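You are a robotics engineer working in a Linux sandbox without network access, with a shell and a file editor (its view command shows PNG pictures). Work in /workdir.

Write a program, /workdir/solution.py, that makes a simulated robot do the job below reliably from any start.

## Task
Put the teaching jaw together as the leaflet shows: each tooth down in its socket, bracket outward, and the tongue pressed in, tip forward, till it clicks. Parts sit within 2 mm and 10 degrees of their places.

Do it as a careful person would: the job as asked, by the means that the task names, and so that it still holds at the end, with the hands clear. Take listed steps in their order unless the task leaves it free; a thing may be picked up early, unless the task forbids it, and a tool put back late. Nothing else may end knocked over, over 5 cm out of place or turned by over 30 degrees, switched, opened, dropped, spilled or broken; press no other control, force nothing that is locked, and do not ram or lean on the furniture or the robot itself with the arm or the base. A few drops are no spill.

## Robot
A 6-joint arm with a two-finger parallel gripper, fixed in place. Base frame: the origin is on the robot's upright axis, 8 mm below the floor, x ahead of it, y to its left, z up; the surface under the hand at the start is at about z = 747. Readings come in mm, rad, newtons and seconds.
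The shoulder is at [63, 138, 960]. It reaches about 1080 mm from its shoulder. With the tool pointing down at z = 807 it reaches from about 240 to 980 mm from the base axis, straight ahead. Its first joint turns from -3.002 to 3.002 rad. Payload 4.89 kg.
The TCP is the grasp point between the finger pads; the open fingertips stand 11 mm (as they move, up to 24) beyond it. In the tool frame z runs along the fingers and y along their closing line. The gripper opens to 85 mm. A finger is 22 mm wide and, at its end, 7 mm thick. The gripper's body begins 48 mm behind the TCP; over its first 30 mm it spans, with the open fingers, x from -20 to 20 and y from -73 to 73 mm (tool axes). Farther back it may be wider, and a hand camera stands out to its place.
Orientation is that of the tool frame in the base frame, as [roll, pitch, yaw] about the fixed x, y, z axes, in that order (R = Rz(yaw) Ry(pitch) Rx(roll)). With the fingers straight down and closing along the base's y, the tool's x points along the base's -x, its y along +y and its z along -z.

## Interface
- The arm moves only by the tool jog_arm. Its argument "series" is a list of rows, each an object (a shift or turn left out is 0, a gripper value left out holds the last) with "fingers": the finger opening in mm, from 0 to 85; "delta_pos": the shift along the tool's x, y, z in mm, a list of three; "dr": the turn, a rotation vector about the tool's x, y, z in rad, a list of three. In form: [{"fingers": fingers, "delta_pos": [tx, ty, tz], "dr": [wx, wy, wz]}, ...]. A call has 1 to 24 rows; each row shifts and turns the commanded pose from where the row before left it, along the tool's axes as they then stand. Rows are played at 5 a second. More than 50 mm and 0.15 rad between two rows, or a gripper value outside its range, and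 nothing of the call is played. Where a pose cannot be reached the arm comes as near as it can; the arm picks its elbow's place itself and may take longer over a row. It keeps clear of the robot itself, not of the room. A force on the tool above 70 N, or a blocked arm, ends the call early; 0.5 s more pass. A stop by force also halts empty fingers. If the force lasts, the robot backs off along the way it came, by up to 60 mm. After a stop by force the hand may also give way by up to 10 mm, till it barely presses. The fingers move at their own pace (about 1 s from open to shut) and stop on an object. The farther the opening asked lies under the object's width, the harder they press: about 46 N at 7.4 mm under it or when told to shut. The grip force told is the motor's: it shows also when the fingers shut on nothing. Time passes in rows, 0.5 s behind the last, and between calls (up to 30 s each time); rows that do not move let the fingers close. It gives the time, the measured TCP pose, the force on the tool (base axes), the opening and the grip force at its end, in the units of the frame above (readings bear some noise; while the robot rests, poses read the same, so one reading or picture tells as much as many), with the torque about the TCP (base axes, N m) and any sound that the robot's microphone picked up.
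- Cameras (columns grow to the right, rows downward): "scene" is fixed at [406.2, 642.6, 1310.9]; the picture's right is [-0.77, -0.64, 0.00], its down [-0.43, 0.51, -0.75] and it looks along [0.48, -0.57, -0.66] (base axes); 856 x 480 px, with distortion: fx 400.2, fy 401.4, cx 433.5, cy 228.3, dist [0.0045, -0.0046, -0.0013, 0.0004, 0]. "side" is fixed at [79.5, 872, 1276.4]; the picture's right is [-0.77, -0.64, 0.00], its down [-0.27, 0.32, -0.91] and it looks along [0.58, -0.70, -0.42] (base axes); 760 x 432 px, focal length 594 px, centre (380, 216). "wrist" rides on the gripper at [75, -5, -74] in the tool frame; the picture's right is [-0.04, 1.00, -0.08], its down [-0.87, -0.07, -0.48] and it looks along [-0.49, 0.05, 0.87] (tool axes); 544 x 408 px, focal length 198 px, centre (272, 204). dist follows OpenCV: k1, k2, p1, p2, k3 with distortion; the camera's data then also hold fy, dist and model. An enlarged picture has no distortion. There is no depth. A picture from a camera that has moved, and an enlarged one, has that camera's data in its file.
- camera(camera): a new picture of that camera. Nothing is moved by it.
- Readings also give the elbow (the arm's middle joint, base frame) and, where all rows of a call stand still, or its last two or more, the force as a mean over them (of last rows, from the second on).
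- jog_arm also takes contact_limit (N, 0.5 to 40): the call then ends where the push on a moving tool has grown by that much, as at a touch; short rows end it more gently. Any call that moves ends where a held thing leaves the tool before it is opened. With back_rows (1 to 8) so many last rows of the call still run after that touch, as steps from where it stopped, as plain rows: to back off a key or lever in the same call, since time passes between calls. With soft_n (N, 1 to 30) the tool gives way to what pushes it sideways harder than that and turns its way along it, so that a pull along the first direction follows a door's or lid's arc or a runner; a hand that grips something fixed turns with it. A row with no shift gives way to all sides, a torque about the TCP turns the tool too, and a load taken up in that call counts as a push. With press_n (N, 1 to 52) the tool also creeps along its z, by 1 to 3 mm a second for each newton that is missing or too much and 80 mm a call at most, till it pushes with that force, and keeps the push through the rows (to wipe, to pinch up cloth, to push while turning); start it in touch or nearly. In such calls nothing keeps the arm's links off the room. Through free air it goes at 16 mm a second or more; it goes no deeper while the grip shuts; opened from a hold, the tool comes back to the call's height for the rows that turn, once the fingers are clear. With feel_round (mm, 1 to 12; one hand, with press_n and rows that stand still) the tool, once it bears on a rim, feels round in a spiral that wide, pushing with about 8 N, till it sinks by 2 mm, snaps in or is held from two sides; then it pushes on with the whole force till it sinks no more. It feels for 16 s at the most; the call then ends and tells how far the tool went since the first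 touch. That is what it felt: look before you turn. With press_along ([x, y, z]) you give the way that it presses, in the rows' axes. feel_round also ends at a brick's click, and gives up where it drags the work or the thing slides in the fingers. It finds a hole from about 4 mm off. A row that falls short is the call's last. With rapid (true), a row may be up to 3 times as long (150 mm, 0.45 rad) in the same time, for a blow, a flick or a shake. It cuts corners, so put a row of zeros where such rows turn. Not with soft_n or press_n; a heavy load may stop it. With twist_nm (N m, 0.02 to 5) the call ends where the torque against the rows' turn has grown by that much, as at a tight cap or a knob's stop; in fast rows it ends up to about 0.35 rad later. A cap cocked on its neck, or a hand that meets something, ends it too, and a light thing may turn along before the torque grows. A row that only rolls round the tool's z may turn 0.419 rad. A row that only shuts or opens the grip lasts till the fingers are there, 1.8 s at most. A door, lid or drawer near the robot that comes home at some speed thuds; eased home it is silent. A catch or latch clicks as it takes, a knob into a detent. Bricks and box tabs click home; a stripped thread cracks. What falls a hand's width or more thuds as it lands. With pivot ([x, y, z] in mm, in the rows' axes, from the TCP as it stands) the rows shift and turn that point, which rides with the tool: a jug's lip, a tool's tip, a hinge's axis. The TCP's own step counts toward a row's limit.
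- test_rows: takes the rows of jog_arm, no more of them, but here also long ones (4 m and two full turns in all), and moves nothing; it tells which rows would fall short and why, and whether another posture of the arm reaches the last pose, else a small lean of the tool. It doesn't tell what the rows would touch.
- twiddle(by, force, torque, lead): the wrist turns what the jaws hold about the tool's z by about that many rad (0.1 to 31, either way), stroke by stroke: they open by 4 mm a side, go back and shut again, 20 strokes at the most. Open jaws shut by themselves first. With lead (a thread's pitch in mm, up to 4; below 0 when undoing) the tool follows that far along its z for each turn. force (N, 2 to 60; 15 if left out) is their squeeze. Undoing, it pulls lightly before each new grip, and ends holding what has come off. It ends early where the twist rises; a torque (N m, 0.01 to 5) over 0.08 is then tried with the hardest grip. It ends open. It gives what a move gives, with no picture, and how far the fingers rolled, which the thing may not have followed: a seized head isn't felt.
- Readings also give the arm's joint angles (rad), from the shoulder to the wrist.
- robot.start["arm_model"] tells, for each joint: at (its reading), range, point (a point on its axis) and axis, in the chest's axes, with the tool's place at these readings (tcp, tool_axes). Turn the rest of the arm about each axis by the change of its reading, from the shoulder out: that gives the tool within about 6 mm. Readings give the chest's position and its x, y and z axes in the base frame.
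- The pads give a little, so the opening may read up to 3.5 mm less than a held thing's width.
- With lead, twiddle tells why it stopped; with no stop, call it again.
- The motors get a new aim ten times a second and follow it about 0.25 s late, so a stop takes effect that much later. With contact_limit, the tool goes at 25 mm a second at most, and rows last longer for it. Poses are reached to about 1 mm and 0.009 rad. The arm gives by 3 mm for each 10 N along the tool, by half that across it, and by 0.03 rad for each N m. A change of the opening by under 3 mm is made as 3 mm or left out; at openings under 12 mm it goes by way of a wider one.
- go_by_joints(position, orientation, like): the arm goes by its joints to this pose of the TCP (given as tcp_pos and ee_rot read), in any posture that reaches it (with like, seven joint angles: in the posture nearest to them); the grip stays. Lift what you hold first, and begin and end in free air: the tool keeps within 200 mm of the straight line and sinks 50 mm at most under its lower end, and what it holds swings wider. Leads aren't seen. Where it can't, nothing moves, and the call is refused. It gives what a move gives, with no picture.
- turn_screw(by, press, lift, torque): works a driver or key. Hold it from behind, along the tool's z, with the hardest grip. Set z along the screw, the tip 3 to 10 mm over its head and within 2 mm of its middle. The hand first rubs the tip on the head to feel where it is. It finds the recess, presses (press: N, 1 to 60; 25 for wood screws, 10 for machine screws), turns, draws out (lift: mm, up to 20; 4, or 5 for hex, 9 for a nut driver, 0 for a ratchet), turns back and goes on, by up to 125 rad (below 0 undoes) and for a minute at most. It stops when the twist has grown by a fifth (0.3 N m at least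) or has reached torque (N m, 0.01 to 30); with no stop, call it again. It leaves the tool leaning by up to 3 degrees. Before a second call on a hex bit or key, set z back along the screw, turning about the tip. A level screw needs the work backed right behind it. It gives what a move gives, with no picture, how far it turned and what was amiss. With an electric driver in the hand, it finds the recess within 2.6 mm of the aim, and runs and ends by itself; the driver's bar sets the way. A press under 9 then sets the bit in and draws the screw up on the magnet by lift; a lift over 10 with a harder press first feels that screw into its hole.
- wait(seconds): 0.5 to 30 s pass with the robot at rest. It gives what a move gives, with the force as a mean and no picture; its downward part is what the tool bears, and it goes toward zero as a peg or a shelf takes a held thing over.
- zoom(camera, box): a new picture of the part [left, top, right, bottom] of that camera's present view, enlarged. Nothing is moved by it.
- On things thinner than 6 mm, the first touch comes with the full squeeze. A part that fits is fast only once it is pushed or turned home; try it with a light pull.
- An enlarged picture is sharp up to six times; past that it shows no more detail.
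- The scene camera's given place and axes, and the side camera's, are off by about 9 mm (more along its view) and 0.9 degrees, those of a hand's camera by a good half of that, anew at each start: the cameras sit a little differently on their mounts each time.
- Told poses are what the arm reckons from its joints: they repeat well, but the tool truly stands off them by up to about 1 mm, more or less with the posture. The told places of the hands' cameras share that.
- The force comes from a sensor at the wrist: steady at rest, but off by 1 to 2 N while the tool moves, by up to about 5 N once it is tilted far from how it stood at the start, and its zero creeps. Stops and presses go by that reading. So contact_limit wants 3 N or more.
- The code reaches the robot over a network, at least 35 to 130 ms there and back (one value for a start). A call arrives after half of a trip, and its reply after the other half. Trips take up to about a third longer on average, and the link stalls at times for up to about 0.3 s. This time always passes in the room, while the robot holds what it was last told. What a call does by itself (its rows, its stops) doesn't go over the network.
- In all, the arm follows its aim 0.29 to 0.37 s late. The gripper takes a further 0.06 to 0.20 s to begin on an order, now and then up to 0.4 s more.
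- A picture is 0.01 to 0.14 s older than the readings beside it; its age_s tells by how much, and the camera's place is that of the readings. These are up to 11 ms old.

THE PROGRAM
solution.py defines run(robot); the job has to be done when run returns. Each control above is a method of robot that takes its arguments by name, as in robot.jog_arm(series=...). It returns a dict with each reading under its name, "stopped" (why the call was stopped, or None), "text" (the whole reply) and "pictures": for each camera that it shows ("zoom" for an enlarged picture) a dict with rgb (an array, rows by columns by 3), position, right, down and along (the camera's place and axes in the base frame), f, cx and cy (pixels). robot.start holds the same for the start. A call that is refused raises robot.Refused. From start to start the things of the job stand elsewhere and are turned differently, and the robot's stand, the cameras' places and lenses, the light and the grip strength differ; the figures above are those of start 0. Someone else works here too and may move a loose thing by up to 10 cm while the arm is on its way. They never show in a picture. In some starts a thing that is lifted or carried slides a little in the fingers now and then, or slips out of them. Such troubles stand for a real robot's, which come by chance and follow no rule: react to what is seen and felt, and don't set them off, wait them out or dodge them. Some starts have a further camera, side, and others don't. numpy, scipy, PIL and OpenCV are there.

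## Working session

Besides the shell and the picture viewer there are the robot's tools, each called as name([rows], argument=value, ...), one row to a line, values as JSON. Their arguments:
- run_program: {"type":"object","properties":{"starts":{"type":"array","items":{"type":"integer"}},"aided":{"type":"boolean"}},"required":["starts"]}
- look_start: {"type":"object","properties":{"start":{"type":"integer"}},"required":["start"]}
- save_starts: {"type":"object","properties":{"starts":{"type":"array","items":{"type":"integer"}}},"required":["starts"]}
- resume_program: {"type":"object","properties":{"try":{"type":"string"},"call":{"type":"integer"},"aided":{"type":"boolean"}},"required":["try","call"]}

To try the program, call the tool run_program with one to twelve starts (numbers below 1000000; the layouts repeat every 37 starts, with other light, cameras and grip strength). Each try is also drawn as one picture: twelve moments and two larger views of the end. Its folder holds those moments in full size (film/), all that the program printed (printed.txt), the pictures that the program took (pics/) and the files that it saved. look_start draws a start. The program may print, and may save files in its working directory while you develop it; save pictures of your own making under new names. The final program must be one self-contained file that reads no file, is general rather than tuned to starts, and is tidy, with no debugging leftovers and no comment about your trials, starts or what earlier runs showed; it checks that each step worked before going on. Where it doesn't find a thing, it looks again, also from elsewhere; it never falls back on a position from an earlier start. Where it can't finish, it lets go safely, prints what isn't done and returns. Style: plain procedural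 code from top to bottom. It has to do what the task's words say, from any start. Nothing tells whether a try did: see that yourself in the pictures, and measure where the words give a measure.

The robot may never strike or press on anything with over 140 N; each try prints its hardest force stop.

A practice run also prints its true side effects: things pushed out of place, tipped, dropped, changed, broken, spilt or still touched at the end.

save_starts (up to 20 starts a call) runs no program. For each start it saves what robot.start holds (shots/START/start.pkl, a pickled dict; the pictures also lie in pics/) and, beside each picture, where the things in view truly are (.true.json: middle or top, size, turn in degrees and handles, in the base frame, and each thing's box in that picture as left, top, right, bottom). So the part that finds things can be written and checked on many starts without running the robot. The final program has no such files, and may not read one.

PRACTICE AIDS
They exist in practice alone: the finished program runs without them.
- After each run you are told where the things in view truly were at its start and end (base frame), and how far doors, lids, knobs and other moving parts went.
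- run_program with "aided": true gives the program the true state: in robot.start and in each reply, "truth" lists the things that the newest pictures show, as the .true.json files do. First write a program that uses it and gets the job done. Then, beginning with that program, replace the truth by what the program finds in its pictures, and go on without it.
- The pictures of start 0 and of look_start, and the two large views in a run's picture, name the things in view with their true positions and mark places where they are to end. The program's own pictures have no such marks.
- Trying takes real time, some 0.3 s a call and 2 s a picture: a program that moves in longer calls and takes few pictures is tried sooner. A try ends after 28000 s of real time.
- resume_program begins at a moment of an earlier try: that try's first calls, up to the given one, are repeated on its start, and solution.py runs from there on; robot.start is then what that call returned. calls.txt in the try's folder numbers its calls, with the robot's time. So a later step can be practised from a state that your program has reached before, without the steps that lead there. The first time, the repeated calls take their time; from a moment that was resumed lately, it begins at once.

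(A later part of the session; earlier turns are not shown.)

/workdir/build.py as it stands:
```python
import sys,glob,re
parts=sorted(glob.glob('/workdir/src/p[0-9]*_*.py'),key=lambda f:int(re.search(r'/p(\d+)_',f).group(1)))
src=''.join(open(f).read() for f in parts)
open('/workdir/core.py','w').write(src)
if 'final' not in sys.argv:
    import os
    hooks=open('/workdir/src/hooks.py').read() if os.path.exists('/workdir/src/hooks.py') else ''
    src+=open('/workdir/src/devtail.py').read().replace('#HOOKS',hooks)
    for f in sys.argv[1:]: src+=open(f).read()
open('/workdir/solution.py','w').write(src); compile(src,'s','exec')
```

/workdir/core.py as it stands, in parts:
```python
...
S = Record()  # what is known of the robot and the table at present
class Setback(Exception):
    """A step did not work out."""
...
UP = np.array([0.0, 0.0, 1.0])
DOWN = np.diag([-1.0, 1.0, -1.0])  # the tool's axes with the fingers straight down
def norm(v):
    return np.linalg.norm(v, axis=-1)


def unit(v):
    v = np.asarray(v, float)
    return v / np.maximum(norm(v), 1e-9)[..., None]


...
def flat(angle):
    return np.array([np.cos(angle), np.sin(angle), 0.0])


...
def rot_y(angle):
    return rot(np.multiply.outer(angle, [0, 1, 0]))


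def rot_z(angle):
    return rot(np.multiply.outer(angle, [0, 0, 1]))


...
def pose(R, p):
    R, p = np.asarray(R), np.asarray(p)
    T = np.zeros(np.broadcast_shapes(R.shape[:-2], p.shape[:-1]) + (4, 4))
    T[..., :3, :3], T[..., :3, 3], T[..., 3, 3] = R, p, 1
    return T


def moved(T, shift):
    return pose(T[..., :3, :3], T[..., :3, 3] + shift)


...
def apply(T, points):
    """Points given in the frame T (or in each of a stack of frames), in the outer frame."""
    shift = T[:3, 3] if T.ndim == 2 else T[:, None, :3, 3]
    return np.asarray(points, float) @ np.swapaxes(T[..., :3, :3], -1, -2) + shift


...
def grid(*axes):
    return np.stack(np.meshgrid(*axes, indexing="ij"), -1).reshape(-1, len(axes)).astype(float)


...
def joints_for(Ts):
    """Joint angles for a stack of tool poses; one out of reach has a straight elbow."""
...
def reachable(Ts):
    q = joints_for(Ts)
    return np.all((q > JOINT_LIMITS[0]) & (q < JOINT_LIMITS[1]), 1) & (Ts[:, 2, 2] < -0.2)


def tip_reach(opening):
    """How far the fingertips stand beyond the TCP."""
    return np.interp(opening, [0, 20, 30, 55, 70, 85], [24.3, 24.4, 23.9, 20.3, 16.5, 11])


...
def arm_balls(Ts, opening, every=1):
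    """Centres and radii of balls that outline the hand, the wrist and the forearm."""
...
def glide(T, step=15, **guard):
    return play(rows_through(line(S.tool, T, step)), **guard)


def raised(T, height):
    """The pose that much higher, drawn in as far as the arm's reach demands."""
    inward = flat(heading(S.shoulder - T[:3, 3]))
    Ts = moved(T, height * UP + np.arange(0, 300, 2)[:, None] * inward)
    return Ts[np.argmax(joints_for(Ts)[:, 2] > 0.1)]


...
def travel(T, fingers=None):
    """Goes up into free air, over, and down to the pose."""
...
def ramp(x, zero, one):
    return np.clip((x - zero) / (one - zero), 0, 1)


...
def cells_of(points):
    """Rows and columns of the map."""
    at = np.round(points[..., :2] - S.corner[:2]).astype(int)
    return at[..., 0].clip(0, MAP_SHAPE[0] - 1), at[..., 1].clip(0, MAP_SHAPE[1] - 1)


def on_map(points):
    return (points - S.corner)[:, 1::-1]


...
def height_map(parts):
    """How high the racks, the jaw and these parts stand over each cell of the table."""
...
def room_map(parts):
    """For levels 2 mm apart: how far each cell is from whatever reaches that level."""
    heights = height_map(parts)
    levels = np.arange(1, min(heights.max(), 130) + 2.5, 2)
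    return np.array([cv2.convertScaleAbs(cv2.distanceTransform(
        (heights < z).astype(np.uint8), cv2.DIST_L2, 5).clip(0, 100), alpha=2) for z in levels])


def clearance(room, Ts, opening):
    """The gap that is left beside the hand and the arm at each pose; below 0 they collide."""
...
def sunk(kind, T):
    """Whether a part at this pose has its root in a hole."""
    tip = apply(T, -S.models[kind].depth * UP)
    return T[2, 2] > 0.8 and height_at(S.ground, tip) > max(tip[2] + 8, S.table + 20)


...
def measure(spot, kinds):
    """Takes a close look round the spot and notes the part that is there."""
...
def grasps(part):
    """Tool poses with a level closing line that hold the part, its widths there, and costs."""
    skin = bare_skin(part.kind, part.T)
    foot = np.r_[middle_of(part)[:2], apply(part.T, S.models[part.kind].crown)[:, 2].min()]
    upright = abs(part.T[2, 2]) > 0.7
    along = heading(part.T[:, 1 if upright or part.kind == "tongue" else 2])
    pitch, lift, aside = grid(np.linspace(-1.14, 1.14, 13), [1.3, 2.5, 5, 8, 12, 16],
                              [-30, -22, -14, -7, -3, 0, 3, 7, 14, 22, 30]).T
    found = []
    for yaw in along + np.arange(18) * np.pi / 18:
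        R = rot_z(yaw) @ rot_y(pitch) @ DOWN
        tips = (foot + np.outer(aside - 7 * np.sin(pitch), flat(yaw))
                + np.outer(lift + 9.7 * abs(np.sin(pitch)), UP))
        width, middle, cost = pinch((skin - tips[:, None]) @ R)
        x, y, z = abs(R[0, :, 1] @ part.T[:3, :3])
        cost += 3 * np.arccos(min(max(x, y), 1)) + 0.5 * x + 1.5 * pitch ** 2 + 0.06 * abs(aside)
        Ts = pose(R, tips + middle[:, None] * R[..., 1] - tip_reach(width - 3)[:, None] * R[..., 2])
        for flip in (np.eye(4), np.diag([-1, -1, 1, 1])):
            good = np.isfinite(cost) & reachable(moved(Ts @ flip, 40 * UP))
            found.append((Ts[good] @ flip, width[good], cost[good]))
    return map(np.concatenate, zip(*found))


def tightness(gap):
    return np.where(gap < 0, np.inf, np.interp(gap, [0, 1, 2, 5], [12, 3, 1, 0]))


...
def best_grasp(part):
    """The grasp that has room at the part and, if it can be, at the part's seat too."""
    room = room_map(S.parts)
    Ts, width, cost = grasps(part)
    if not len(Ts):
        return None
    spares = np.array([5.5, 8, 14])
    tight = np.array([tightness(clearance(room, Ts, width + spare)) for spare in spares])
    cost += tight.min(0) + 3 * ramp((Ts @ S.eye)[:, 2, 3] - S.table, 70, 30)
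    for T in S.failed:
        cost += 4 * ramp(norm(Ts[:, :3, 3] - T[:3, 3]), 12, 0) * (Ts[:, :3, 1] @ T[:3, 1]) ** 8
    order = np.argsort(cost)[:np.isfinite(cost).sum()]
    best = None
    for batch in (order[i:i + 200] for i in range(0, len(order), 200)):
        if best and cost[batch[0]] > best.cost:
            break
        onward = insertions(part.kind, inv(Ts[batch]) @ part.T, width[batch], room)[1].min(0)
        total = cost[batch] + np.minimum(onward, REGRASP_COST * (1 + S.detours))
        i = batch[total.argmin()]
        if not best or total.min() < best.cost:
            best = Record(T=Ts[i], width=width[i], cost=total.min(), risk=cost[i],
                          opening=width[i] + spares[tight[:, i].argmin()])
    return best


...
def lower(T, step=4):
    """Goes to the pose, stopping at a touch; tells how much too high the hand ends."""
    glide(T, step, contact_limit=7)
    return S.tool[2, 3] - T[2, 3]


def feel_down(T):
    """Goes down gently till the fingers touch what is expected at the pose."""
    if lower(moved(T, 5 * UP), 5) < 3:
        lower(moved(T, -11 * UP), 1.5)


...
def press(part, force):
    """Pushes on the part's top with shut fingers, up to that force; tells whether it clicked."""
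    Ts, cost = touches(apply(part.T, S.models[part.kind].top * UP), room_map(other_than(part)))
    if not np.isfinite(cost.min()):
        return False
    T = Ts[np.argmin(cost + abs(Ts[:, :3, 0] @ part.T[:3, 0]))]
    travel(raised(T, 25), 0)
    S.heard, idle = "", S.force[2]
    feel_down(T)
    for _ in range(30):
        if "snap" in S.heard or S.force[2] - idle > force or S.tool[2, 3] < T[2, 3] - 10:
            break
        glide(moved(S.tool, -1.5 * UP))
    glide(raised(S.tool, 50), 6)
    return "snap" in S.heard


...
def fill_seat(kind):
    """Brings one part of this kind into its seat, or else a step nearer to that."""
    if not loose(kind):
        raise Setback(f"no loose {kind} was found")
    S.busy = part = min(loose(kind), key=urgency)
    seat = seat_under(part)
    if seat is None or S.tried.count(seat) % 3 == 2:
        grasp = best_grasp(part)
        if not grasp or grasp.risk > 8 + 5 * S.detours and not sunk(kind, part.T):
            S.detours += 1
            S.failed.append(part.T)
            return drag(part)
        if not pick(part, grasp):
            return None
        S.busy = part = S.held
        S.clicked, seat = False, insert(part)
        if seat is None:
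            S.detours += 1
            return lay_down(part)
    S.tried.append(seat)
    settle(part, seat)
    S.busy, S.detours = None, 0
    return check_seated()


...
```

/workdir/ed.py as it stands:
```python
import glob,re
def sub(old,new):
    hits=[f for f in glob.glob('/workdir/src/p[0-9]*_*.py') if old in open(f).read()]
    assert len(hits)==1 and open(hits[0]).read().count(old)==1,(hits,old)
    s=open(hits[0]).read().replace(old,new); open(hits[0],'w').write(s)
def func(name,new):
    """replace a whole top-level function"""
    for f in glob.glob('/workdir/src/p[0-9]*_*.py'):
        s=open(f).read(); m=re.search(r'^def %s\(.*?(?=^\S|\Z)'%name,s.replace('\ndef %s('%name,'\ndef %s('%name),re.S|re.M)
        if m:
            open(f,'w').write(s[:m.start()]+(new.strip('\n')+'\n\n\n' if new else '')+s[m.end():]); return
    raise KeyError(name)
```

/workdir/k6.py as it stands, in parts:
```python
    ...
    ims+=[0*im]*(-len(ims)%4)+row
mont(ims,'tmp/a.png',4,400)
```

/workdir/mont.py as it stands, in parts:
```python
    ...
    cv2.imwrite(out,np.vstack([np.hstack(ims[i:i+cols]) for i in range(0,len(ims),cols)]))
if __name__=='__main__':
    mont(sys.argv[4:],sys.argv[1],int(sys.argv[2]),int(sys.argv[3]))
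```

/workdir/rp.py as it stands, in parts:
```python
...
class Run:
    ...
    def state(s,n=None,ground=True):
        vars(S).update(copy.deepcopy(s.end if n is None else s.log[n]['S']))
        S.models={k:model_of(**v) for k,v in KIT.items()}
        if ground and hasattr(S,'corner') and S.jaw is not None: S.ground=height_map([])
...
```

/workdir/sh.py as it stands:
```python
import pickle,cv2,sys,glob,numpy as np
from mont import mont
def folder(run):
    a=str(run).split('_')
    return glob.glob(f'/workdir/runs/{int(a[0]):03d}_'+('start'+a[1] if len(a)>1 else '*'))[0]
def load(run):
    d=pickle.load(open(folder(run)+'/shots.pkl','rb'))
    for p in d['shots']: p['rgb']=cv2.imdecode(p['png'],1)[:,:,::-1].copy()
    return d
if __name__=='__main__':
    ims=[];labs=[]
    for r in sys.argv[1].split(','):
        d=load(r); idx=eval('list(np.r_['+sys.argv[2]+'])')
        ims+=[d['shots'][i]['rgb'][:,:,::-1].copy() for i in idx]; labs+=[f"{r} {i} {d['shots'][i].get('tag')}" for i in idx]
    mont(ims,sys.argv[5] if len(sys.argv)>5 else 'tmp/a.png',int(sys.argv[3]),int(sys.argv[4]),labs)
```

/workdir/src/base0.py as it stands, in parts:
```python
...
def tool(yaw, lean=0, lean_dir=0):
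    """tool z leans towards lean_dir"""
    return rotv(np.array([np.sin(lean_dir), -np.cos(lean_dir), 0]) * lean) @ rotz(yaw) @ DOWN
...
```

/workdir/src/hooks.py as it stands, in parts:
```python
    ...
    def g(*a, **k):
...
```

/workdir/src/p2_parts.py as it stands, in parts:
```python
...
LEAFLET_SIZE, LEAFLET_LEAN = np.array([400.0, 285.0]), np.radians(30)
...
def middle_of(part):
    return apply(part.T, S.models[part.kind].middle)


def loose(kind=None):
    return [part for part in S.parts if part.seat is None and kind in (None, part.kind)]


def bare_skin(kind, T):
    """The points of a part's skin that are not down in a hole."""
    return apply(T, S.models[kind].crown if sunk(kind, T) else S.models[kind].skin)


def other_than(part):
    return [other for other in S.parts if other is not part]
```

```bash
cd /workdir && for s in 15 20 36 31 33 16; do echo == $s; grep -A3 -B1 "best_drag" runs/019_start$s/dlog.txt | grep -v "^survey\|^--" | head -22 | cut -c1-170; done
```

```text
== 15
best_grasp c363 #132 incisor [897.8 656.5 744.6] tilt 81: None 0.9s
best_drag c363 #132 lean 40 shift [ 12.7 -15.5   0. ] 0.4s
lower c365 #132 short 8.4 F[-0.2 -0.2 -0.5] 0.0s
  ident #132 [906.6 645.7 744.6] incisor 0.83  d[-0.3 -0.5  1. ] tilt 82/83  0.1s
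best_grasp c374 #135 incisor [803.3 732.  743.9] tilt 83: cost 11.6 lean 44 w 19.3 +14 y[0.1 0.9 0.5] z[ 0.7  0.3 -0.7] at [-1.3 -0.8 10.1] 0.9s
best_grasp c420 #147 incisor [900.8 656.4 744.5] tilt 83: None 0.9s
best_drag c420 #147 lean 40 shift [  9.4 -17.7   0. ] 0.4s
lower c422 #147 short 10.9 F[ 0.2 -1.6 -0.3] 0.0s
  ident #147 [907.3 644.  744.5] incisor 0.83  d[ 0.  -0.4  0.5] tilt 83/83  0.1s
best_grasp c431 #150 incisor [530.1 396.2 743.7] tilt 83: cost 3.4 lean 54 w 19.6 +14 y[0.1 1.  0.2] z[ 0.5  0.1 -0.9] at [-3.3  0.2  4.1] 1.3s
best_grasp c451 #156 incisor [901.1 656.4 743.9] tilt 83: None 1.0s
best_drag c451 #156 lean 40 shift [  9.4 -17.7   0. ] 0.5s
lower c453 #156 short 8.9 F[ 0.5 -1.5  0.4] 0.0s
  ident #156 [907.7 644.1 743.9] incisor 0.82  d[-0.7 -0.6  1.2] tilt 83/83  0.1s
best_grasp c462 #159 incisor [737.5 167.1 783.6] tilt 1: cost 3.2 lean 22 w 19.5 +14 y[-0. -1. -0.] z[-0.4  0.  -0.9] at [-5.6 -0.8  8.6] 2.4s
best_grasp c483 #165 incisor [903.7 658.5 744.6] tilt 83: None 1.2s
best_drag c483 #165 lean 40 shift [  5.7 -19.2   0. ] 0.5s
lower c485 #165 short 9.0 F[ 0.5 -0.2  0.1] 0.0s
  ident #165 [907.7 645.1 744.6] incisor 0.82  d[-0.1 -0.8  1.3] tilt 82/83  0.2s
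best_grasp c494 #168 incisor [905.5 660.6 744.8] tilt 83: None 1.1s
  ! best_drag c494 #168 the hand cannot get at a loose incisor
  ident #175 [510.5 112.7 747.1] None 0.0s
== 20
best_grasp c476 #187 incisor [887.2 658.  754.7] tilt 83: cost 17.3 lean 44 w 22.5 +8 y[-0.   0.9 -0.5] z[ 0.6 -0.4 -0.7] at [-1.3 -1.1 11.4] 1.4s
best_drag c476 #187 lean 40 shift [-19.8   2.8   0. ] 0.6s
lower c478 #187 short 1.3 F[-0.2 -1.5  2.8] 0.0s
  ident #187 [873.3 660.  754.7] incisor 0.84  d[ 0.4  0.1 -0.3] tilt 82/82  0.2s
best_grasp c489 #190 incisor [891.6 663.9 755.6] tilt 82: None 1.2s
best_drag c489 #190 lean 40 shift [-19.8   2.8   0. ] 0.6s
lower c492 #190 short 11.3 F[ 0.1 -1.2  1. ] 0.0s
  ident #190 [877.7 665.9 755.6] incisor 0.83  d[ 0.9  0.2 -0.8] tilt 82/82  0.2s
best_grasp c502 #193 incisor [892.2 664.3 755.2] tilt 82: None 1.2s
best_drag c502 #193 lean 40 shift [-19.8   2.8   0. ] 0.6s
lower c505 #193 short 10.9 F[-0.6 -0.8  0.8] 0.0s
  ident #193 [878.4 666.2 755.2] incisor 0.84  d[-0.3 -0.4  0.3] tilt 82/83  0.2s
best_grasp c514 #196 incisor [754.8 211.3 793.9] tilt 1: cost 1.7 lean 11 w 19.5 +14 y[ 0. -1. -0.] z[-0.2  0.  -1. ] at [ 5.8 -0.7  4.2] 1.9s
best_grasp c555 #208 incisor [891.9 661.7 754.9] tilt 82: None 1.2s
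best_drag c555 #208 lean 40 shift [-20.   -1.2   0. ] 0.6s
lower c556 #208 short 1.1 F[ 0.2 -1.1  0.1] 0.0s
lower c557 #208 short 7.1 F[ 0.  -1.   0.8] 0.0s
  ident #208 [878.  660.8 754.9] incisor 0.82  d[ 0.8 -0.4  0.1] tilt 82/83  0.1s
best_grasp c567 #211 incisor [893.2 662.1 754.6] tilt 83: None 1.2s
best_drag c567 #211 lean 40 shift [-20.   -1.2   0. ] 0.6s
lower c569 #211 short 7.5 F[ 0.3 -0.7  1.3] 0.0s
  ident #211 [879.2 661.3 754.6] incisor 0.82  d[1.2 0.3 0. ] tilt 83/83  0.2s
== 36
best_grasp c371 #137 incisor [886.  649.2 745. ] tilt 83: None 1.0s
best_drag c371 #137 lean 40 shift [  5.7 -19.2   0. ] 0.4s
  ident #137 [889.9 635.8 745. ] incisor 0.82  d[-0.1 -0.1  1.7] tilt 83/83  0.1s
best_grasp c384 #140 incisor [782.4 717.7 744.5] tilt 83: cost 26.1 lean 33 w 55.6 +8 y[-0.1  0.  -1. ] z[ 0.8 -0.6 -0.1] at [-1.4 -6.5  1.4] 1.2s
lower c386 #141 short 1.1 F[-2.7 -0.5 -0.2] 0.0s
best_grasp c424 #150 incisor [899.2 659.5 745.2] tilt 83: None 1.2s
best_drag c424 #150 lean 40 shift [  3.9 -44.8   0. ] 0.5s
lower c426 #150 short 11.1 F[-3.6  0.4 -0.9] 0.0s
  ident #150 [902.  628.1 745.2] incisor 0.79  d[-0.5 -0.   1.4] tilt 83/83  0.1s
best_grasp c436 #153 incisor [492.1 422.8 744.7] tilt 83: cost 10.9 lean 44 w 20.8 +14 y[-0.2  0.8  0.5] z[ 0.5  0.5 -0.7] at [-5.3  0.4  5.5] 2.5s
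best_grasp c501 #171 incisor [899.9 659.7 744.8] tilt 83: None 1.3s
best_drag c501 #171 lean 40 shift [  3.9 -44.8   0. ] 0.5s
lower c503 #171 short 1.3 F[-3.3 -0.5 -1.5] 0.0s
lower c504 #171 short 11.0 F[-4.  -0.2 -0.9] 0.0s
  ident #171 [902.7 628.3 744.8] incisor 0.79  d[-0.5 -0.1  1.5] tilt 83/83  0.2s
best_grasp c556 #186 incisor [900.9 659.6 744.9] tilt 83: None 1.3s
best_drag c556 #186 lean 40 shift [  3.9 -44.8   0. ] 0.6s
lower c557 #186 short -1.1 F[-2.8 -0.2 -1.5] 0.0s
lower c558 #186 short 11.5 F[-2.9  0.2 -1.4] 0.0s
  ident #186 [903.7 628.2 744.9] incisor 0.82  d[-0.4  0.3  1.1] tilt 83/83  0.2s
best_grasp c568 #189 incisor [901.1 660.  744.5] tilt 83: None 1.5s
best_drag c568 #189 lean 40 shift [  3.9 -44.8   0. ] 0.6s
== 31
best_grasp c530 #204 incisor [814.1 641.7 748.1] tilt 83: cost 12.8 lean 33 w 19.2 +6 y[ 0.   1.  -0.2] z[ 0.8 -0.1 -0.6] at [-3.3 -1.7 12.5] 1.3s
best_drag c530 #204 lean 20 shift [-42.4  15.1   0. ] 0.7s
lower c532 #204 short 8.3 F[-2.2  0.5  1. ] 0.0s
  ident #204 [784.4 652.3 748.1] incisor 0.78  d[-1.7  0.8  0.4] tilt 82/83  0.2s
best_grasp c541 #207 incisor [814.3 642.3 747.9] tilt 82: cost 12.4 lean 33 w 20.0 +6 y[-0.1  1.  -0.2] z[ 0.8 -0.  -0.6] at [-3.3 -2.5  9.6] 1.3s
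best_grasp c632 #248 incisor [859.2 621.2 746.8] tilt 84: None 1.2s
  ! best_drag c632 #248 the hand cannot get at a loose incisor
  ident #255 [749.8 -14.6 787.5] None 2.7s
  ident #258 [770.   89.4 786.8] incisor 0.82  d[-1.2  1.6  0.6] tilt 2/0 yaw -3 0.3s
  ident #261 [865.3 619.  751.5] None 2.9s
best_grasp c882 #359 incisor [859.  620.7 746.9] tilt 84: None 1.3s
  ! best_drag c882 #359 the hand cannot get at a loose incisor
  ident #366 [866.1 619.4 752.1] None 3.2s
  ident #369 [771.3 387.8 766.1] None 0.0s
best_grasp c1217 #517 incisor [859.  620.7 746.8] tilt 84: None 1.3s
  ! best_drag c1217 #517 the hand cannot get at a loose incisor
  ident #524 [865.6 619.8 753.2] None 3.0s
  ident #533 [866.  620.2 752. ] None 2.9s
best_grasp c1452 #625 incisor [859.  620.6 746.7] tilt 83: None 1.1s
  ! best_drag c1452 #625 the hand cannot get at a loose incisor
  ident #632 [865.8 618.8 752.7] None 2.6s
  ident #641 [654.2 216.3 767.9] None 0.0s
== 33
best_grasp c357 #129 incisor [910.7 471.7 738.9] tilt 83: cost 16.2 lean 33 w 52.1 +14 y[-0.1 -0.2 -1. ] z[ 1.  -0.3 -0. ] at [ 0.6 -5.5  1.8] 1.1s
best_drag c357 #129 lean 20 shift [-40.4 -19.9   0. ] 0.4s
lower c359 #129 short 12.0 F[0.2 1.5 2.1] 0.0s
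  ident #129 [882.4 457.8 738.9] incisor 0.89  d[ 1.3 -0.6  0.6] tilt 82/83  0.1s
best_grasp c368 #132 incisor [679.8 661.3 740. ] tilt 82: cost 6.8 lean 44 w 19.7 +14 y[0.6 0.7 0.3] z[ 0.7 -0.2 -0.7] at [0.2 0.1 7.2] 1.2s
best_grasp c389 #138 incisor [911.  471.7 738.9] tilt 83: cost 16.3 lean 33 w 52.1 +14 y[-0.1 -0.2 -1. ] z[ 1.  -0.3 -0. ] at [ 0.6 -5.5  1.8] 1.0s
best_drag c389 #138 lean 20 shift [-40.4 -19.9   0. ] 0.4s
lower c391 #138 short 12.0 F[0.5 1.6 3.2] 0.0s
  ident #138 [882.7 457.7 738.9] incisor 0.87  d[ 1.  -0.6  0.8] tilt 83/83  0.1s
best_grasp c400 #141 incisor [913.  469.4 739.2] tilt 83: cost 26.0 lean 33 w 52.2 +14 y[-0.1 -0.2 -1. ] z[ 0.8 -0.5 -0. ] at [-1.4 -5.4  1.9] 1.1s
best_grasp c480 #172 incisor [914.9 463.5 740. ] tilt 82: cost 16.4 lean 11 w 12.4 +14 y[0.5 0.9 0. ] z[ 0.9 -0.5  0. ] at [  2.   -1.1 -16.9] 1.0s
best_drag c480 #172 lean 20 shift [-40.4 -19.9   0. ] 0.5s
lower c483 #172 short 11.5 F[0.  2.1 1.8] 0.0s
  ident #172 [886.7 449.6 740. ] incisor 0.88  d[ 0.3 -0.6  0.2] tilt 81/82  0.2s
best_grasp c492 #175 incisor [909.5 460.8 740.1] tilt 82: cost 23.9 lean 11 w 12.2 +14 y[ 0.5  0.8 -0. ] z[ 0.8 -0.5  0.1] at [  2.3  -1.5 -17. ] 1.2s
== 16
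best_grasp c330 #120 incisor [934.2 -17.9 754.8] tilt 81: cost 17.1 lean 0 w 10.8 +14 y[ 0.7  0.7 -0. ] z[ 0.7 -0.7 -0.2] at [  2.5  -2.4 -18.8] 1.1s
  ! best_drag c330 #120 the hand cannot get at a loose incisor
  ident #127 [1140.8  -76.3  757.2] None 2.2s
  ident #130 [916.3 -27.9 757. ] incisor 0.70  d[-0.7 -0.5 -1.1] tilt 81/81  0.4s
```

```bash
cd /workdir && cat mont.py && cat > m1.py <<'E'
from rp import *
def topview(r,n,focus=None,half=200):
    r.state(n); h=height_map(S.parts); im=cv2.applyColorMap(np.clip(h*3,0,255).astype(np.uint8),cv2.COLORMAP_VIRIDIS)
    w,hh=LEAFLET_SIZE*S.leaflet.size
    P=apply(S.leaflet.T,[[0,-w/2,0],[0,w/2,0],[0,w/2,hh],[0,-w/2,hh]]); cv2.polylines(im,[on_map(P).astype(np.int32)],True,(255,255,255),1)
    c=tuple(on_map(S.shoulder[None])[0].astype(int).tolist())
    for rad in (922,1000,1080): cv2.circle(im,c,rad,(0,0,255),1)
    return im
if __name__=='__main__':
    ims=[]
    for name,n in (('19_15',132),('19_20',187),('19_36',126),('19_31',204),('19_2',153),('19_33',129),('19_16',120)):
        r=Run(name); im=topview(r,n); print(name,S.shoulder)
        im=im[350:750,:][::-1,::-1].copy(); im=im[:,:600] if name!='19_16' else im[:,400:1000]; im=im.copy(); cv2.putText(im,name,(10,20),0,0.6,(255,255,255)); ims.append(im)
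    ims.append(0*ims[0]); ims.append(0*ims[0])
    cv2.imwrite('tmp/a.png',np.vstack([np.hstack(ims[i:i+3]) for i in (0,3,6)]))
E
python3 m1.py
```

```text
import sys,cv2,numpy as np
def mont(files,out,cols=3,w=640,labels=None):
    ims=[]
    for i,f in enumerate(files):
        im=cv2.imread(f) if isinstance(f,str) else f
        im=cv2.resize(im,(w,int(im.shape[0]*w/im.shape[1])),interpolation=cv2.INTER_AREA if im.shape[1]>w else cv2.INTER_CUBIC)
        lab=labels[i] if labels else (f[-28:] if isinstance(f,str) else str(i))
        cv2.putText(im,str(lab),(3,14),0,0.45,(0,255,255),1)
        ims.append(im)
    h=max(i.shape[0] for i in ims)
    ims=[np.pad(i,((0,h-i.shape[0]),(0,0),(0,0))) for i in ims]
    while len(ims)%cols: ims.append(np.zeros_like(ims[0]))
    cv2.imwrite(out,np.vstack([np.hstack(ims[i:i+cols]) for i in range(0,len(ims),cols)]))
if __name__=='__main__':
    mont(sys.argv[4:],sys.argv[1],int(sys.argv[2]),int(sys.argv[3]))
19_15 [ 60.24  -0.11 958.9 ]
19_20 [ 60.31  -0.21 960.07]
19_36 [ 59.91  -0.01 960.2 ]
19_31 [ 59.96   0.01 960.27]
19_2 [ 60.12  -0.12 960.36]
19_33 [ 59.69   0.47 960.07]
19_16 [ 59.35   0.33 960.01]
```

View /workdir/tmp/a.png

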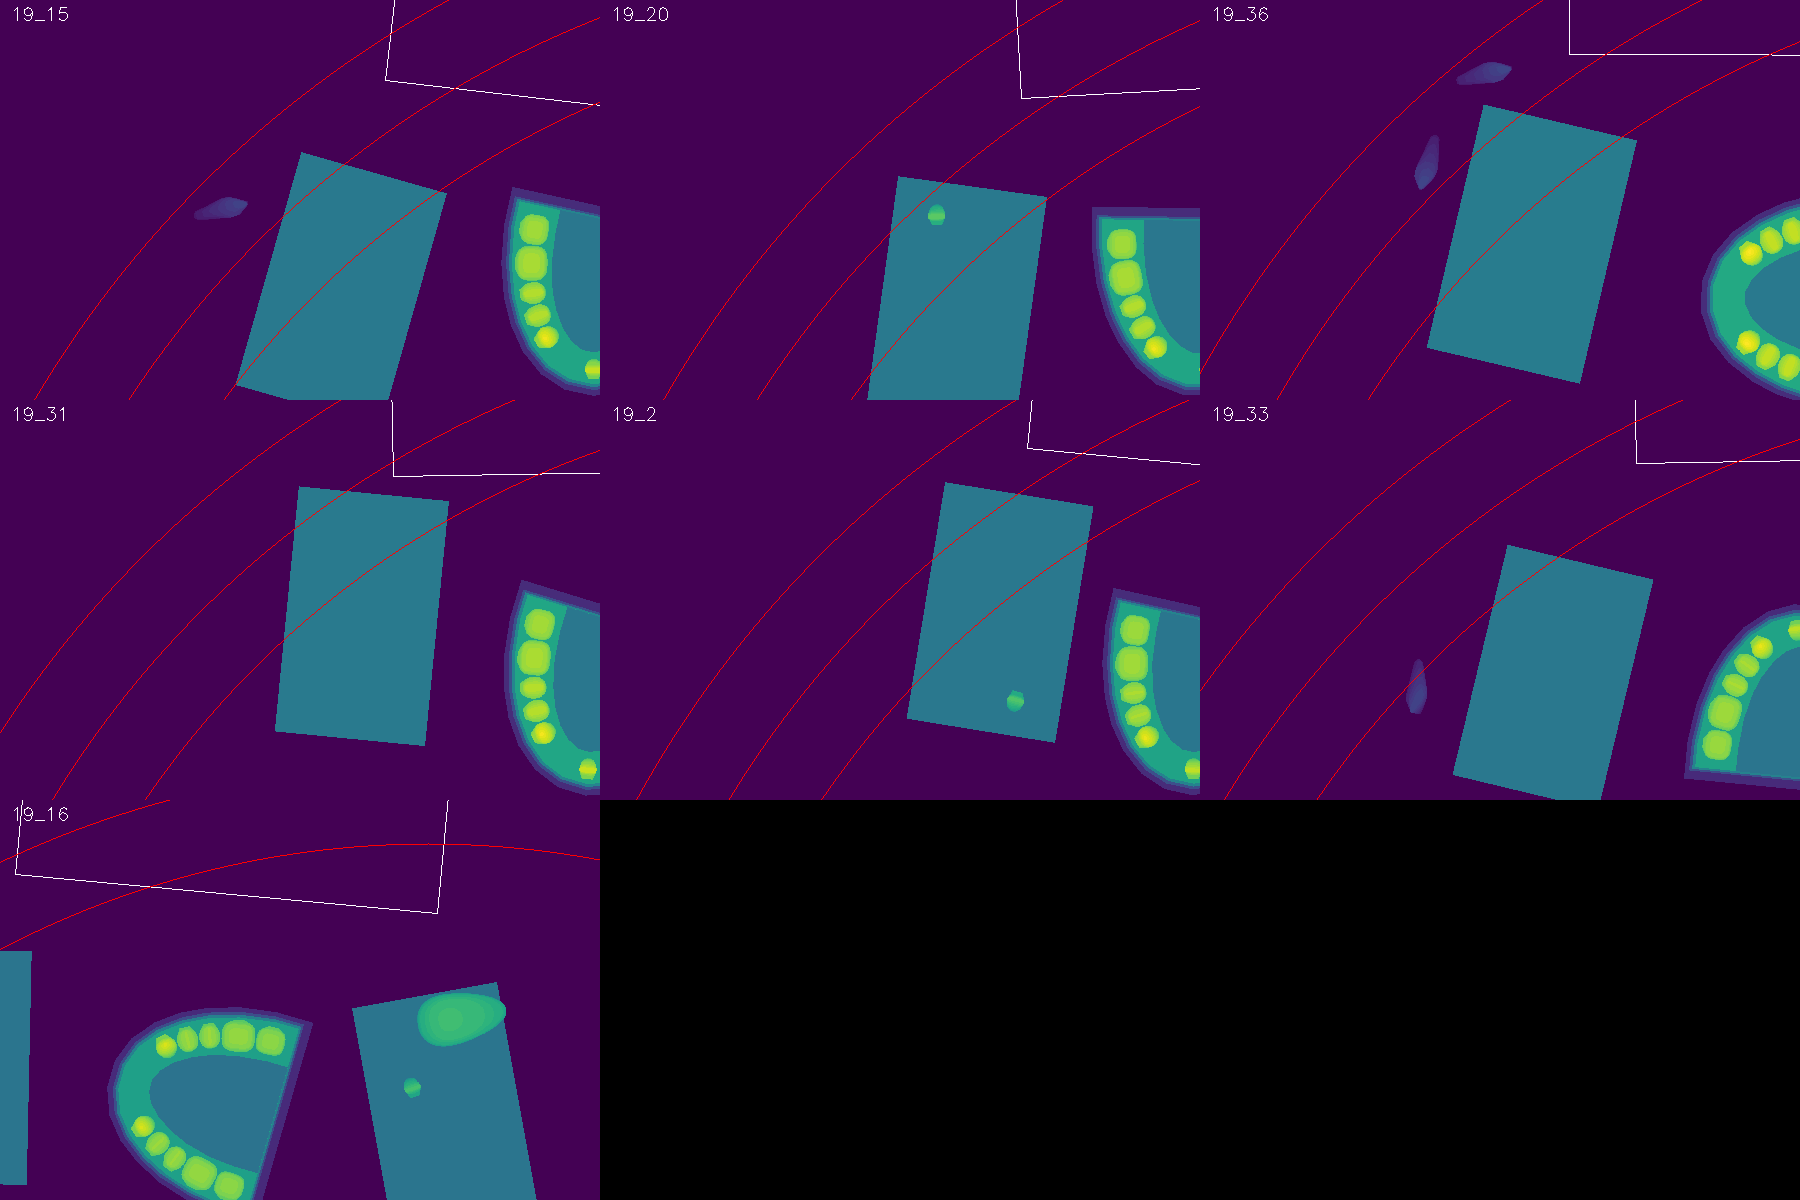

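```bash
cd /workdir && cp -r src tmp/src_019 && cat > e.py <<'E'
from ed import *
func('touches','''
def touches(point):
    """Tool poses that set the shut fingers' lowest edge level on the point, and their costs."""
    yaw, lean, roll = grid(np.arange(0, 6.2, 0.26), [0, 0.15, 0.3, 0.5, 0.7, 0.85, 1],
                           np.arange(4) * np.pi / 2).T
    R = rot_z(yaw) @ rot_y(lean) @ rot_z(roll) @ DOWN
    edge = tip_reach(0) * UP - np.sign(R[:, 2].round(3)) * [9, 7, 0]
    Ts = pose(R, point - np.einsum("nij,nj->ni", R, edge))
    good = reachable(Ts) & reachable(moved(Ts, 20 * UP))
    return Ts[good], (10 * lean + 0.1 * abs(joints_for(Ts)[:, 5]))[good]
''')
func('best_drag','''
def shifts_into_the_open(part, room):
    """Ways to slide a part with their costs, first those after which the hand has most choice."""
    skin, found = bare_skin(part.kind, part.T), []
    foot = np.r_[middle_of(part)[:2], skin[:, 2].min() + 3]
    level = ((skin[:, 2] - S.table) // 2 + 1).astype(int).clip(0, len(room) - 1)
    for angle, length in grid(np.arange(0, 6.2, 0.26), [15, 35, 65]):
        shift = length * flat(angle)
        gaps = room[(level, *cells_of(skin + np.linspace(0 * UP, shift, 8)[:, None]))] / 2
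        choice = np.sum(clearance(room, touches(foot + shift)[0][::3], 25) > 1)
        found.append((400 * (gaps == 0).mean(1).max() - min(gaps[-1].min(), 15)
                      - 5 * np.sqrt(choice) + 0.1 * norm(foot + shift - S.shoulder), shift))
    return sorted(found, key=lambda way: way[0])


def best_drag(part):
    """Where to set the fingertips on a lying part and how to shift them; None if nowhere."""
    room, skin = room_map(other_than(part)), bare_skin(part.kind, part.T)
    top = skin[skin[:, 2] > skin[:, 2].max() - 1].mean(0)
    best = None
    for worth, shift in shifts_into_the_open(part, room):
        for along, behind in grid([0, -8, 8], [5, 0]):
            least = worth + 0.8 * abs(along) + 5 - behind
            if best and least + 4 > best.cost:
                continue
            Ts, cost = touches(top + along * part.T[:3, 2] * [1, 1, 0] - behind * unit(shift))
            gaps = [clearance(room, moved(Ts, t * shift - 5 * UP), 0) for t in (0, 0.5, 1)]
            cost = least + 0.4 * cost + tightness(np.min(gaps, 0))
            if np.min(cost, initial=np.inf) < (best.cost if best else np.inf):
                best = Record(T=Ts[cost.argmin()], shift=shift, cost=cost.min())
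    return best
''')
func('pinch','''
def pinch(points, firm):
    """The width, its middle and a cost for each set of points, given from the fingertips.

    Only the first `firm` points, those of the crown, give a good hold.
    """
    beyond = np.maximum(abs(points[..., 0]) - 11, abs(points[..., 2] + 18) - 18)
    sides = np.array([points[..., 1], -points[..., 1]])
    inner, held, outer = (np.where(beyond < margin, sides, -99) for margin in (-3.5, -0.5, 2.5))
    ends = held.max(-1)
    width = ends.sum(0)
    touch = np.exp((held - ends[..., None]).clip(-9, 0) / 0.4)
    spots = np.einsum("snp,npk->snk", touch / touch.sum(-1, keepdims=True), points[..., ::2])
    skew = norm(spots[0] - spots[1]) / np.maximum(width, 1)
    wedge, brink = (outer.max(-1).sum(0) - width) / 6, (width - inner.max(-1).sum(0)) / 6
    holds = (skew < 0.45) & (wedge < 0.4) & (brink < 1) & (width > 9) & (width < 76)
    cost = (20 * skew ** 2 + 10 * wedge + 6 * np.minimum(brink, 0.6)
            + 25 * ramp(width - held[..., :firm].max(-1).sum(0), 0, 2))
    return width, (ends[0] - ends[1]) / 2, np.where(holds, cost, np.inf)
''')
sub("pinch((skin - tips[:, None]) @ R)","pinch((skin - tips[:, None]) @ R, len(crown))")
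sub('''    skin = bare_skin(part.kind, part.T)
    foot = np.r_[middle_of(part)[:2], apply(part.T, S.models[part.kind].crown)[:, 2].min()]
''','''    skin, crown = bare_skin(part.kind, part.T), apply(part.T, S.models[part.kind].crown)
    foot = np.r_[middle_of(part)[:2], crown[:, 2].min()]
''')
func('feel_down','''
def feel_down(T, depth):
    """Goes down gently, to that depth under the pose at most; tells whether it touched near it."""
    return lower(moved(T, 5 * UP), 5) < 3 and lower(moved(T, -depth * UP), 1.5) > 1
''')
sub('''    Ts, cost = touches(apply(part.T, S.models[part.kind].top * UP), room_map(other_than(part)))
    if not np.isfinite(cost.min()):
''','''    Ts, cost = touches(apply(part.T, S.models[part.kind].top * UP))
    cost += tightness(clearance(room_map(other_than(part)), Ts, 0))
    if not np.isfinite(cost).any():
''')
sub('''    feel_down(T)
    for _ in range(30):''','''    feel_down(T, 11)
    for _ in range(30):''')
func('drag','''
def drag(part, way):
    """Slides a part that cannot be grasped into the open, with shut fingers on its top."""
    travel(raised(way.T, 70), 0)
    lower(moved(way.T, 20 * UP), 5)
    if feel_down(way.T, 5):
        glide(moved(S.tool, -2 * UP), 1)
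    if S.tool[2, 3] < way.T[2, 3] + 3:
        glide(moved(S.tool, way.shift), 4, contact_limit=18)
    glide(raised(S.tool, 45), 8)
    S.parts = other_than(part)
    measure(middle_of(part) + 0.7 * way.shift, [part.kind])
''')
sub('''        if not grasp or grasp.risk > 8 + 5 * S.detours and not sunk(kind, part.T):
            S.detours += 1
            S.failed.append(part.T)
            return drag(part)
''','''        awkward = not grasp or grasp.risk > 8 + 3 * S.detours
        way = awkward and not sunk(kind, part.T) and best_drag(part)
        if way or not grasp:
            S.detours += 1
            S.failed.append(part.T)
            if not way:
                raise Setback(f"the hand cannot get at a loose {kind}")
            return drag(part, way)
''')
E
python3 e.py && sed -i "s/^_wrap('best_drag'.*/_wrap('best_drag', lambda r, a, b: 'None' if r is None else 'lean %d shift %s from %s' % (_lean(r.T), r.shift, middle_of(b)))/" src/hooks.py && python3 build.py && cat > m2.py <<'E'
from m1 import *
ims=[]
for name,n,near in (('19_15',131,(898,656)),('19_20',186,(887,658)),('19_36',125,(886,649)),('19_36',136,(782,717)),('19_31',203,(814,641)),('19_2',152,(834,687)),('19_33',128,(910,471)),('19_16',119,(934,-18)),('19_31',358,(859,621)),('19_15',183,(905,660)),('19_36',170,(900,660)),('19_20',207,(892,662))):
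    r=Run(name); im=topview(r,n)
    part=min(loose(),key=lambda p:norm(middle_of(p)[:2]-near))
    t=time.time(); g=best_grasp(part); t1=time.time(); w=best_drag(part); t2=time.time()
    lean=lambda T:np.degrees(np.arccos(-T[2,2]))
    print(name,middle_of(part),'dist %.0f'%norm((middle_of(part)-S.shoulder)[:2]),'grasp',g and '%.1f'%g.risk,'drag',w and (w.shift,'%.0f lean %.0f'%(w.cost,lean(w.T)),apply(w.T,[0,0,24.3])-middle_of(part)),'%.1f %.1fs'%(t1-t,t2-t1))
    c=on_map(middle_of(part)[None])[0].astype(int)
    if w:
        a,b=on_map(np.array([middle_of(part),middle_of(part)+w.shift])).astype(int); cv2.arrowedLine(im,tuple(a.tolist()),tuple(b.tolist()),(255,255,255),1)
        part.T=moved(part.T,w.shift); g=best_grasp(part); print('    after',g and '%.1f'%g.risk)
    im=np.pad(im,((200,200),(200,200),(0,0)))[c[1]+50:c[1]+350,c[0]+50:c[0]+350][::-1,::-1].copy(); cv2.putText(im,name,(10,20),0,0.6,(255,255,255)); ims.append(im)
cv2.imwrite('tmp/a.png',np.vstack([np.hstack(ims[i:i+4]) for i in (0,4,8)]))
E
python3 m2.py
```

```text
Traceback (most recent call last):
  File "/workdir/m2.py", line 6, in <module>
    t=time.time(); g=best_grasp(part); t1=time.time(); w=best_drag(part); t2=time.time()
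                                                         ~~~~~~~~~^^^^^^
  File "/workdir/core.py", line 1163, in best_drag
    for worth, shift in shifts_into_the_open(part, room):
                        ~~~~~~~~~~~~~~~~~~~~^^^^^^^^^^^^
  File "/workdir/core.py", line 1152, in shifts_into_the_open
    choice = np.sum(clearance(room, touches(foot + shift)[0][::3], 25) > 1)
                    ~~~~~~~~~^^^^^^^^^^^^^^^^^^^^^^^^^^^^^^^^^^^^^^^^^
  File "/workdir/core.py", line 729, in clearance
    centres, radii = arm_balls(Ts, opening)
                     ~~~~~~~~~^^^^^^^^^^^^^
  File "/workdir/core.py", line 318, in arm_balls
    np.r_[hand[0, :, 3], [56] * len(arm)])
          ~~~~^^^^^^^^^
IndexError: index 0 is out of bounds for axis 0 with size 0
```

View /workdir/tmp/a.png

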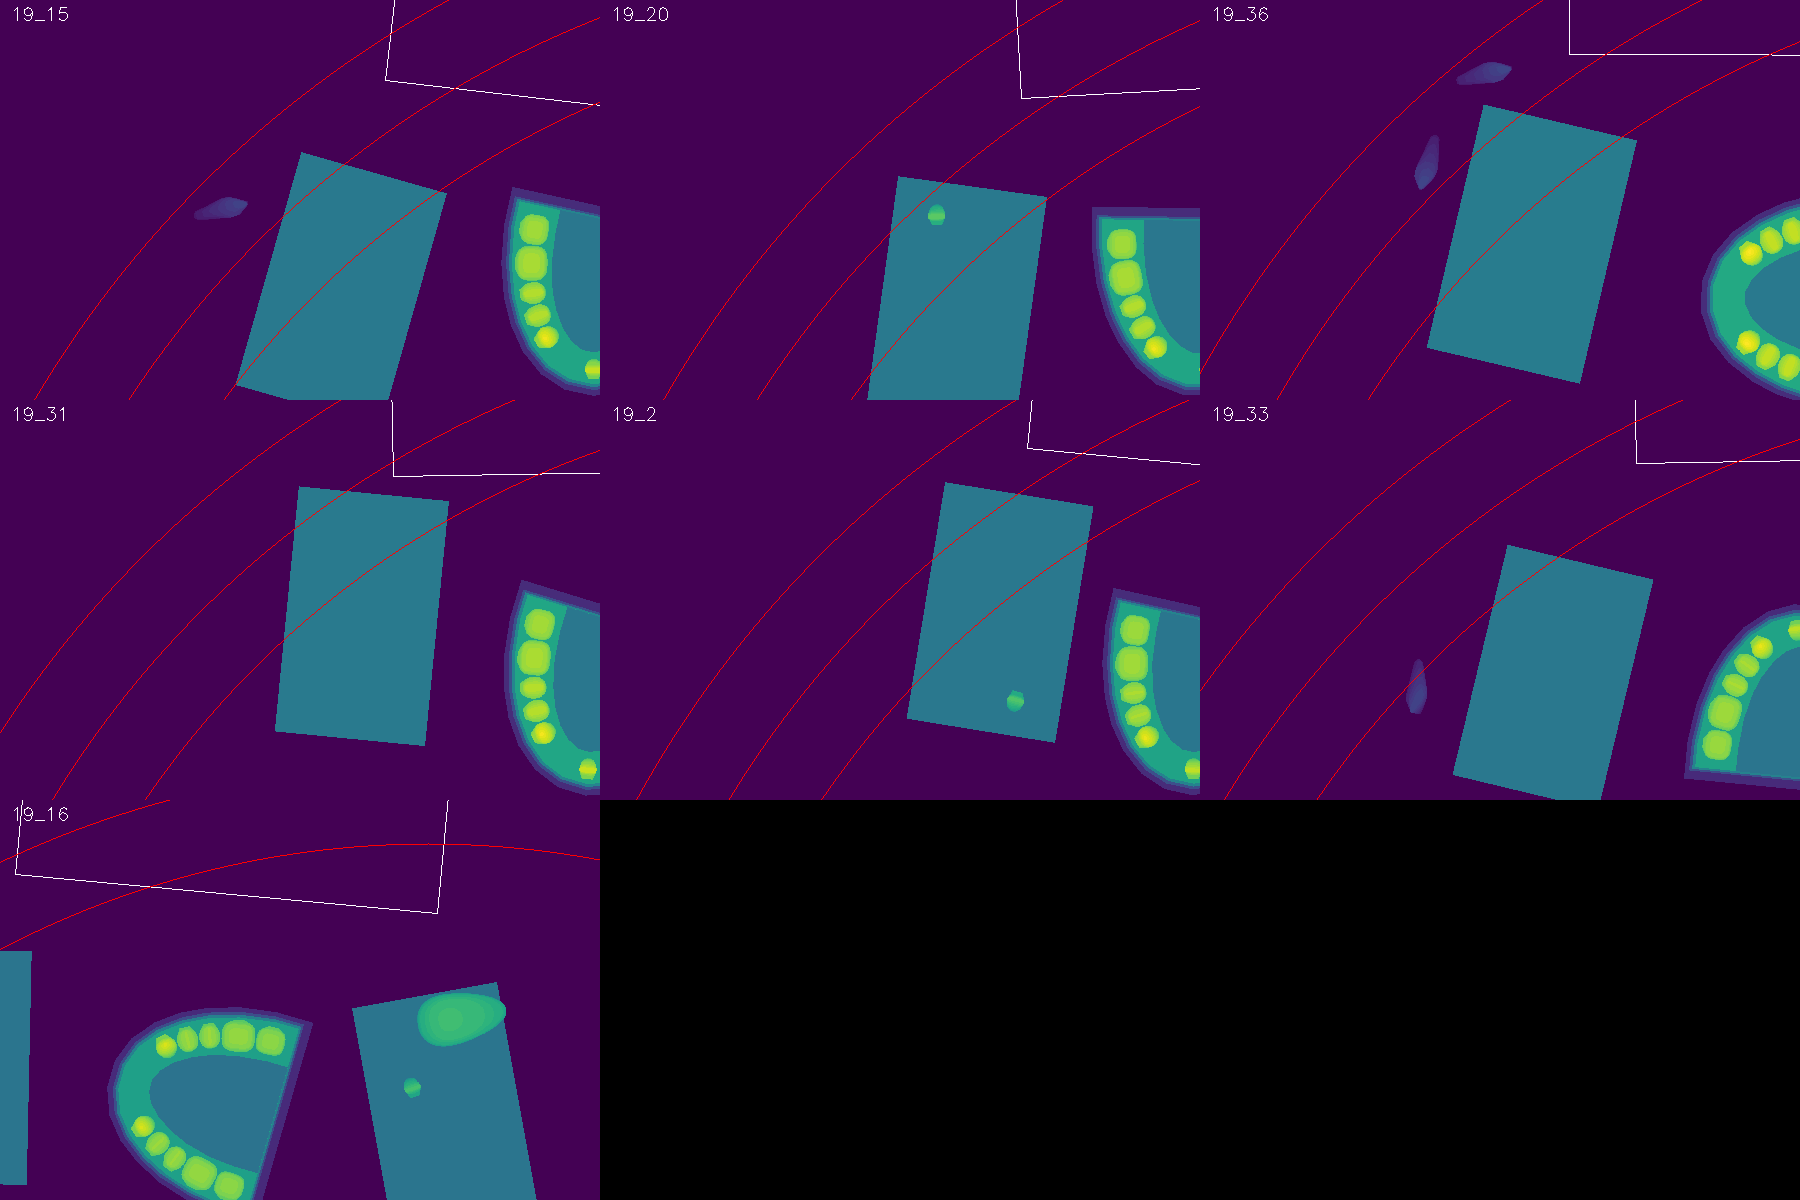

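```bash
cd /workdir && cat > e.py <<'E'
from ed import *
sub('''    centres, radii = arm_balls(Ts, opening)
    over =''','''    if not len(Ts):
        return np.zeros(0)
    centres, radii = arm_balls(Ts, opening)
    over =''')
sub('''    good = reachable(Ts) & reachable(moved(Ts, 20 * UP))
    return Ts[good], (10 * lean + 0.1 * abs(joints_for(Ts)[:, 5]))[good]''','''    good = reachable(Ts) & reachable(moved(Ts, 20 * UP))
    return Ts[good], (10 * lean + 0.1 * abs(joints_for(Ts)[:, 5]))[good]''')
E
python3 e.py && python3 build.py && python3 m2.py
```

```text
19_15 [897.76 656.48 744.57] dist 1064 grasp None drag (array([ -2.1 , -64.97,   0.  ]), '86 lean 40', array([10.29, -5.25, 15.03])) 1.6 0.6s
    after 12.5
19_20 [887.19 657.98 754.7 ] dist 1057 grasp 10.8 drag (array([-34.11, -55.33,   0.  ]), '77 lean 40', array([-3.81, 15.12, 15.  ])) 1.5 0.6s
    after 5.3
19_36 [885.97 649.19 745.04] dist 1051 grasp None drag (array([ -2.1 , -64.97,   0.  ]), '84 lean 40', array([ 4.87, -0.67, 15.14])) 1.7 0.7s
    after 8.1
19_36 [782.44 717.65 744.51] dist 1018 grasp 35.1 drag (array([-55.7 ,  33.51,   0.  ]), '77 lean 29', array([-0.65,  7.64, 13.71])) 1.5 0.6s
    after 5.6
19_31 [814.12 641.71 748.12] dist 990 grasp 9.1 drag (array([-55.7 ,  33.51,   0.  ]), '68 lean 17', array([ 0.7 ,  9.14, 11.92])) 1.5 0.6s
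    after 3.4
19_2 [834.42 687.62 753.43] dist 1036 grasp None drag (array([-62.44,  18.06,   0.  ]), '79 lean 40', array([22.06, -2.63, 15.22])) 1.4 0.6s
    after 5.3
19_33 [910.68 471.71 738.93] dist 973 grasp 11.0 drag (array([-57.09, -31.07,   0.  ]), '37 lean 17', array([20.11, 13.91, 12.13])) 1.5 0.7s
    after 1.3
19_16 [934.16 -17.95 754.8 ] dist 875 grasp 34.1 drag None 1.6 11.5s
19_31 [838.49  32.88 787.51] dist 779 grasp 0.9 drag (array([-18.74, -62.24,   0.  ]), '-2 lean 0', array([ 2.82, -7.47, 14.54])) 2.3 0.8s
    after 0.9
19_15 [790.59  95.97 783.18] dist 737 grasp 0.9 drag (array([-18.74, -62.24,   0.  ]), '-6 lean 0', array([ 0.35, -7.37, 14.54])) 2.1 0.9s
    after 0.9
19_36 [899.92 659.67 744.81] dist 1068 grasp None drag None 1.4 2.3s
19_20 [891.95 661.65 754.88] dist 1063 grasp None drag (array([-18.74, -62.24,   0.  ]), '81 lean 40', array([-2.78, 16.07, 15.06])) 1.6 0.7s
    after 4.9
```

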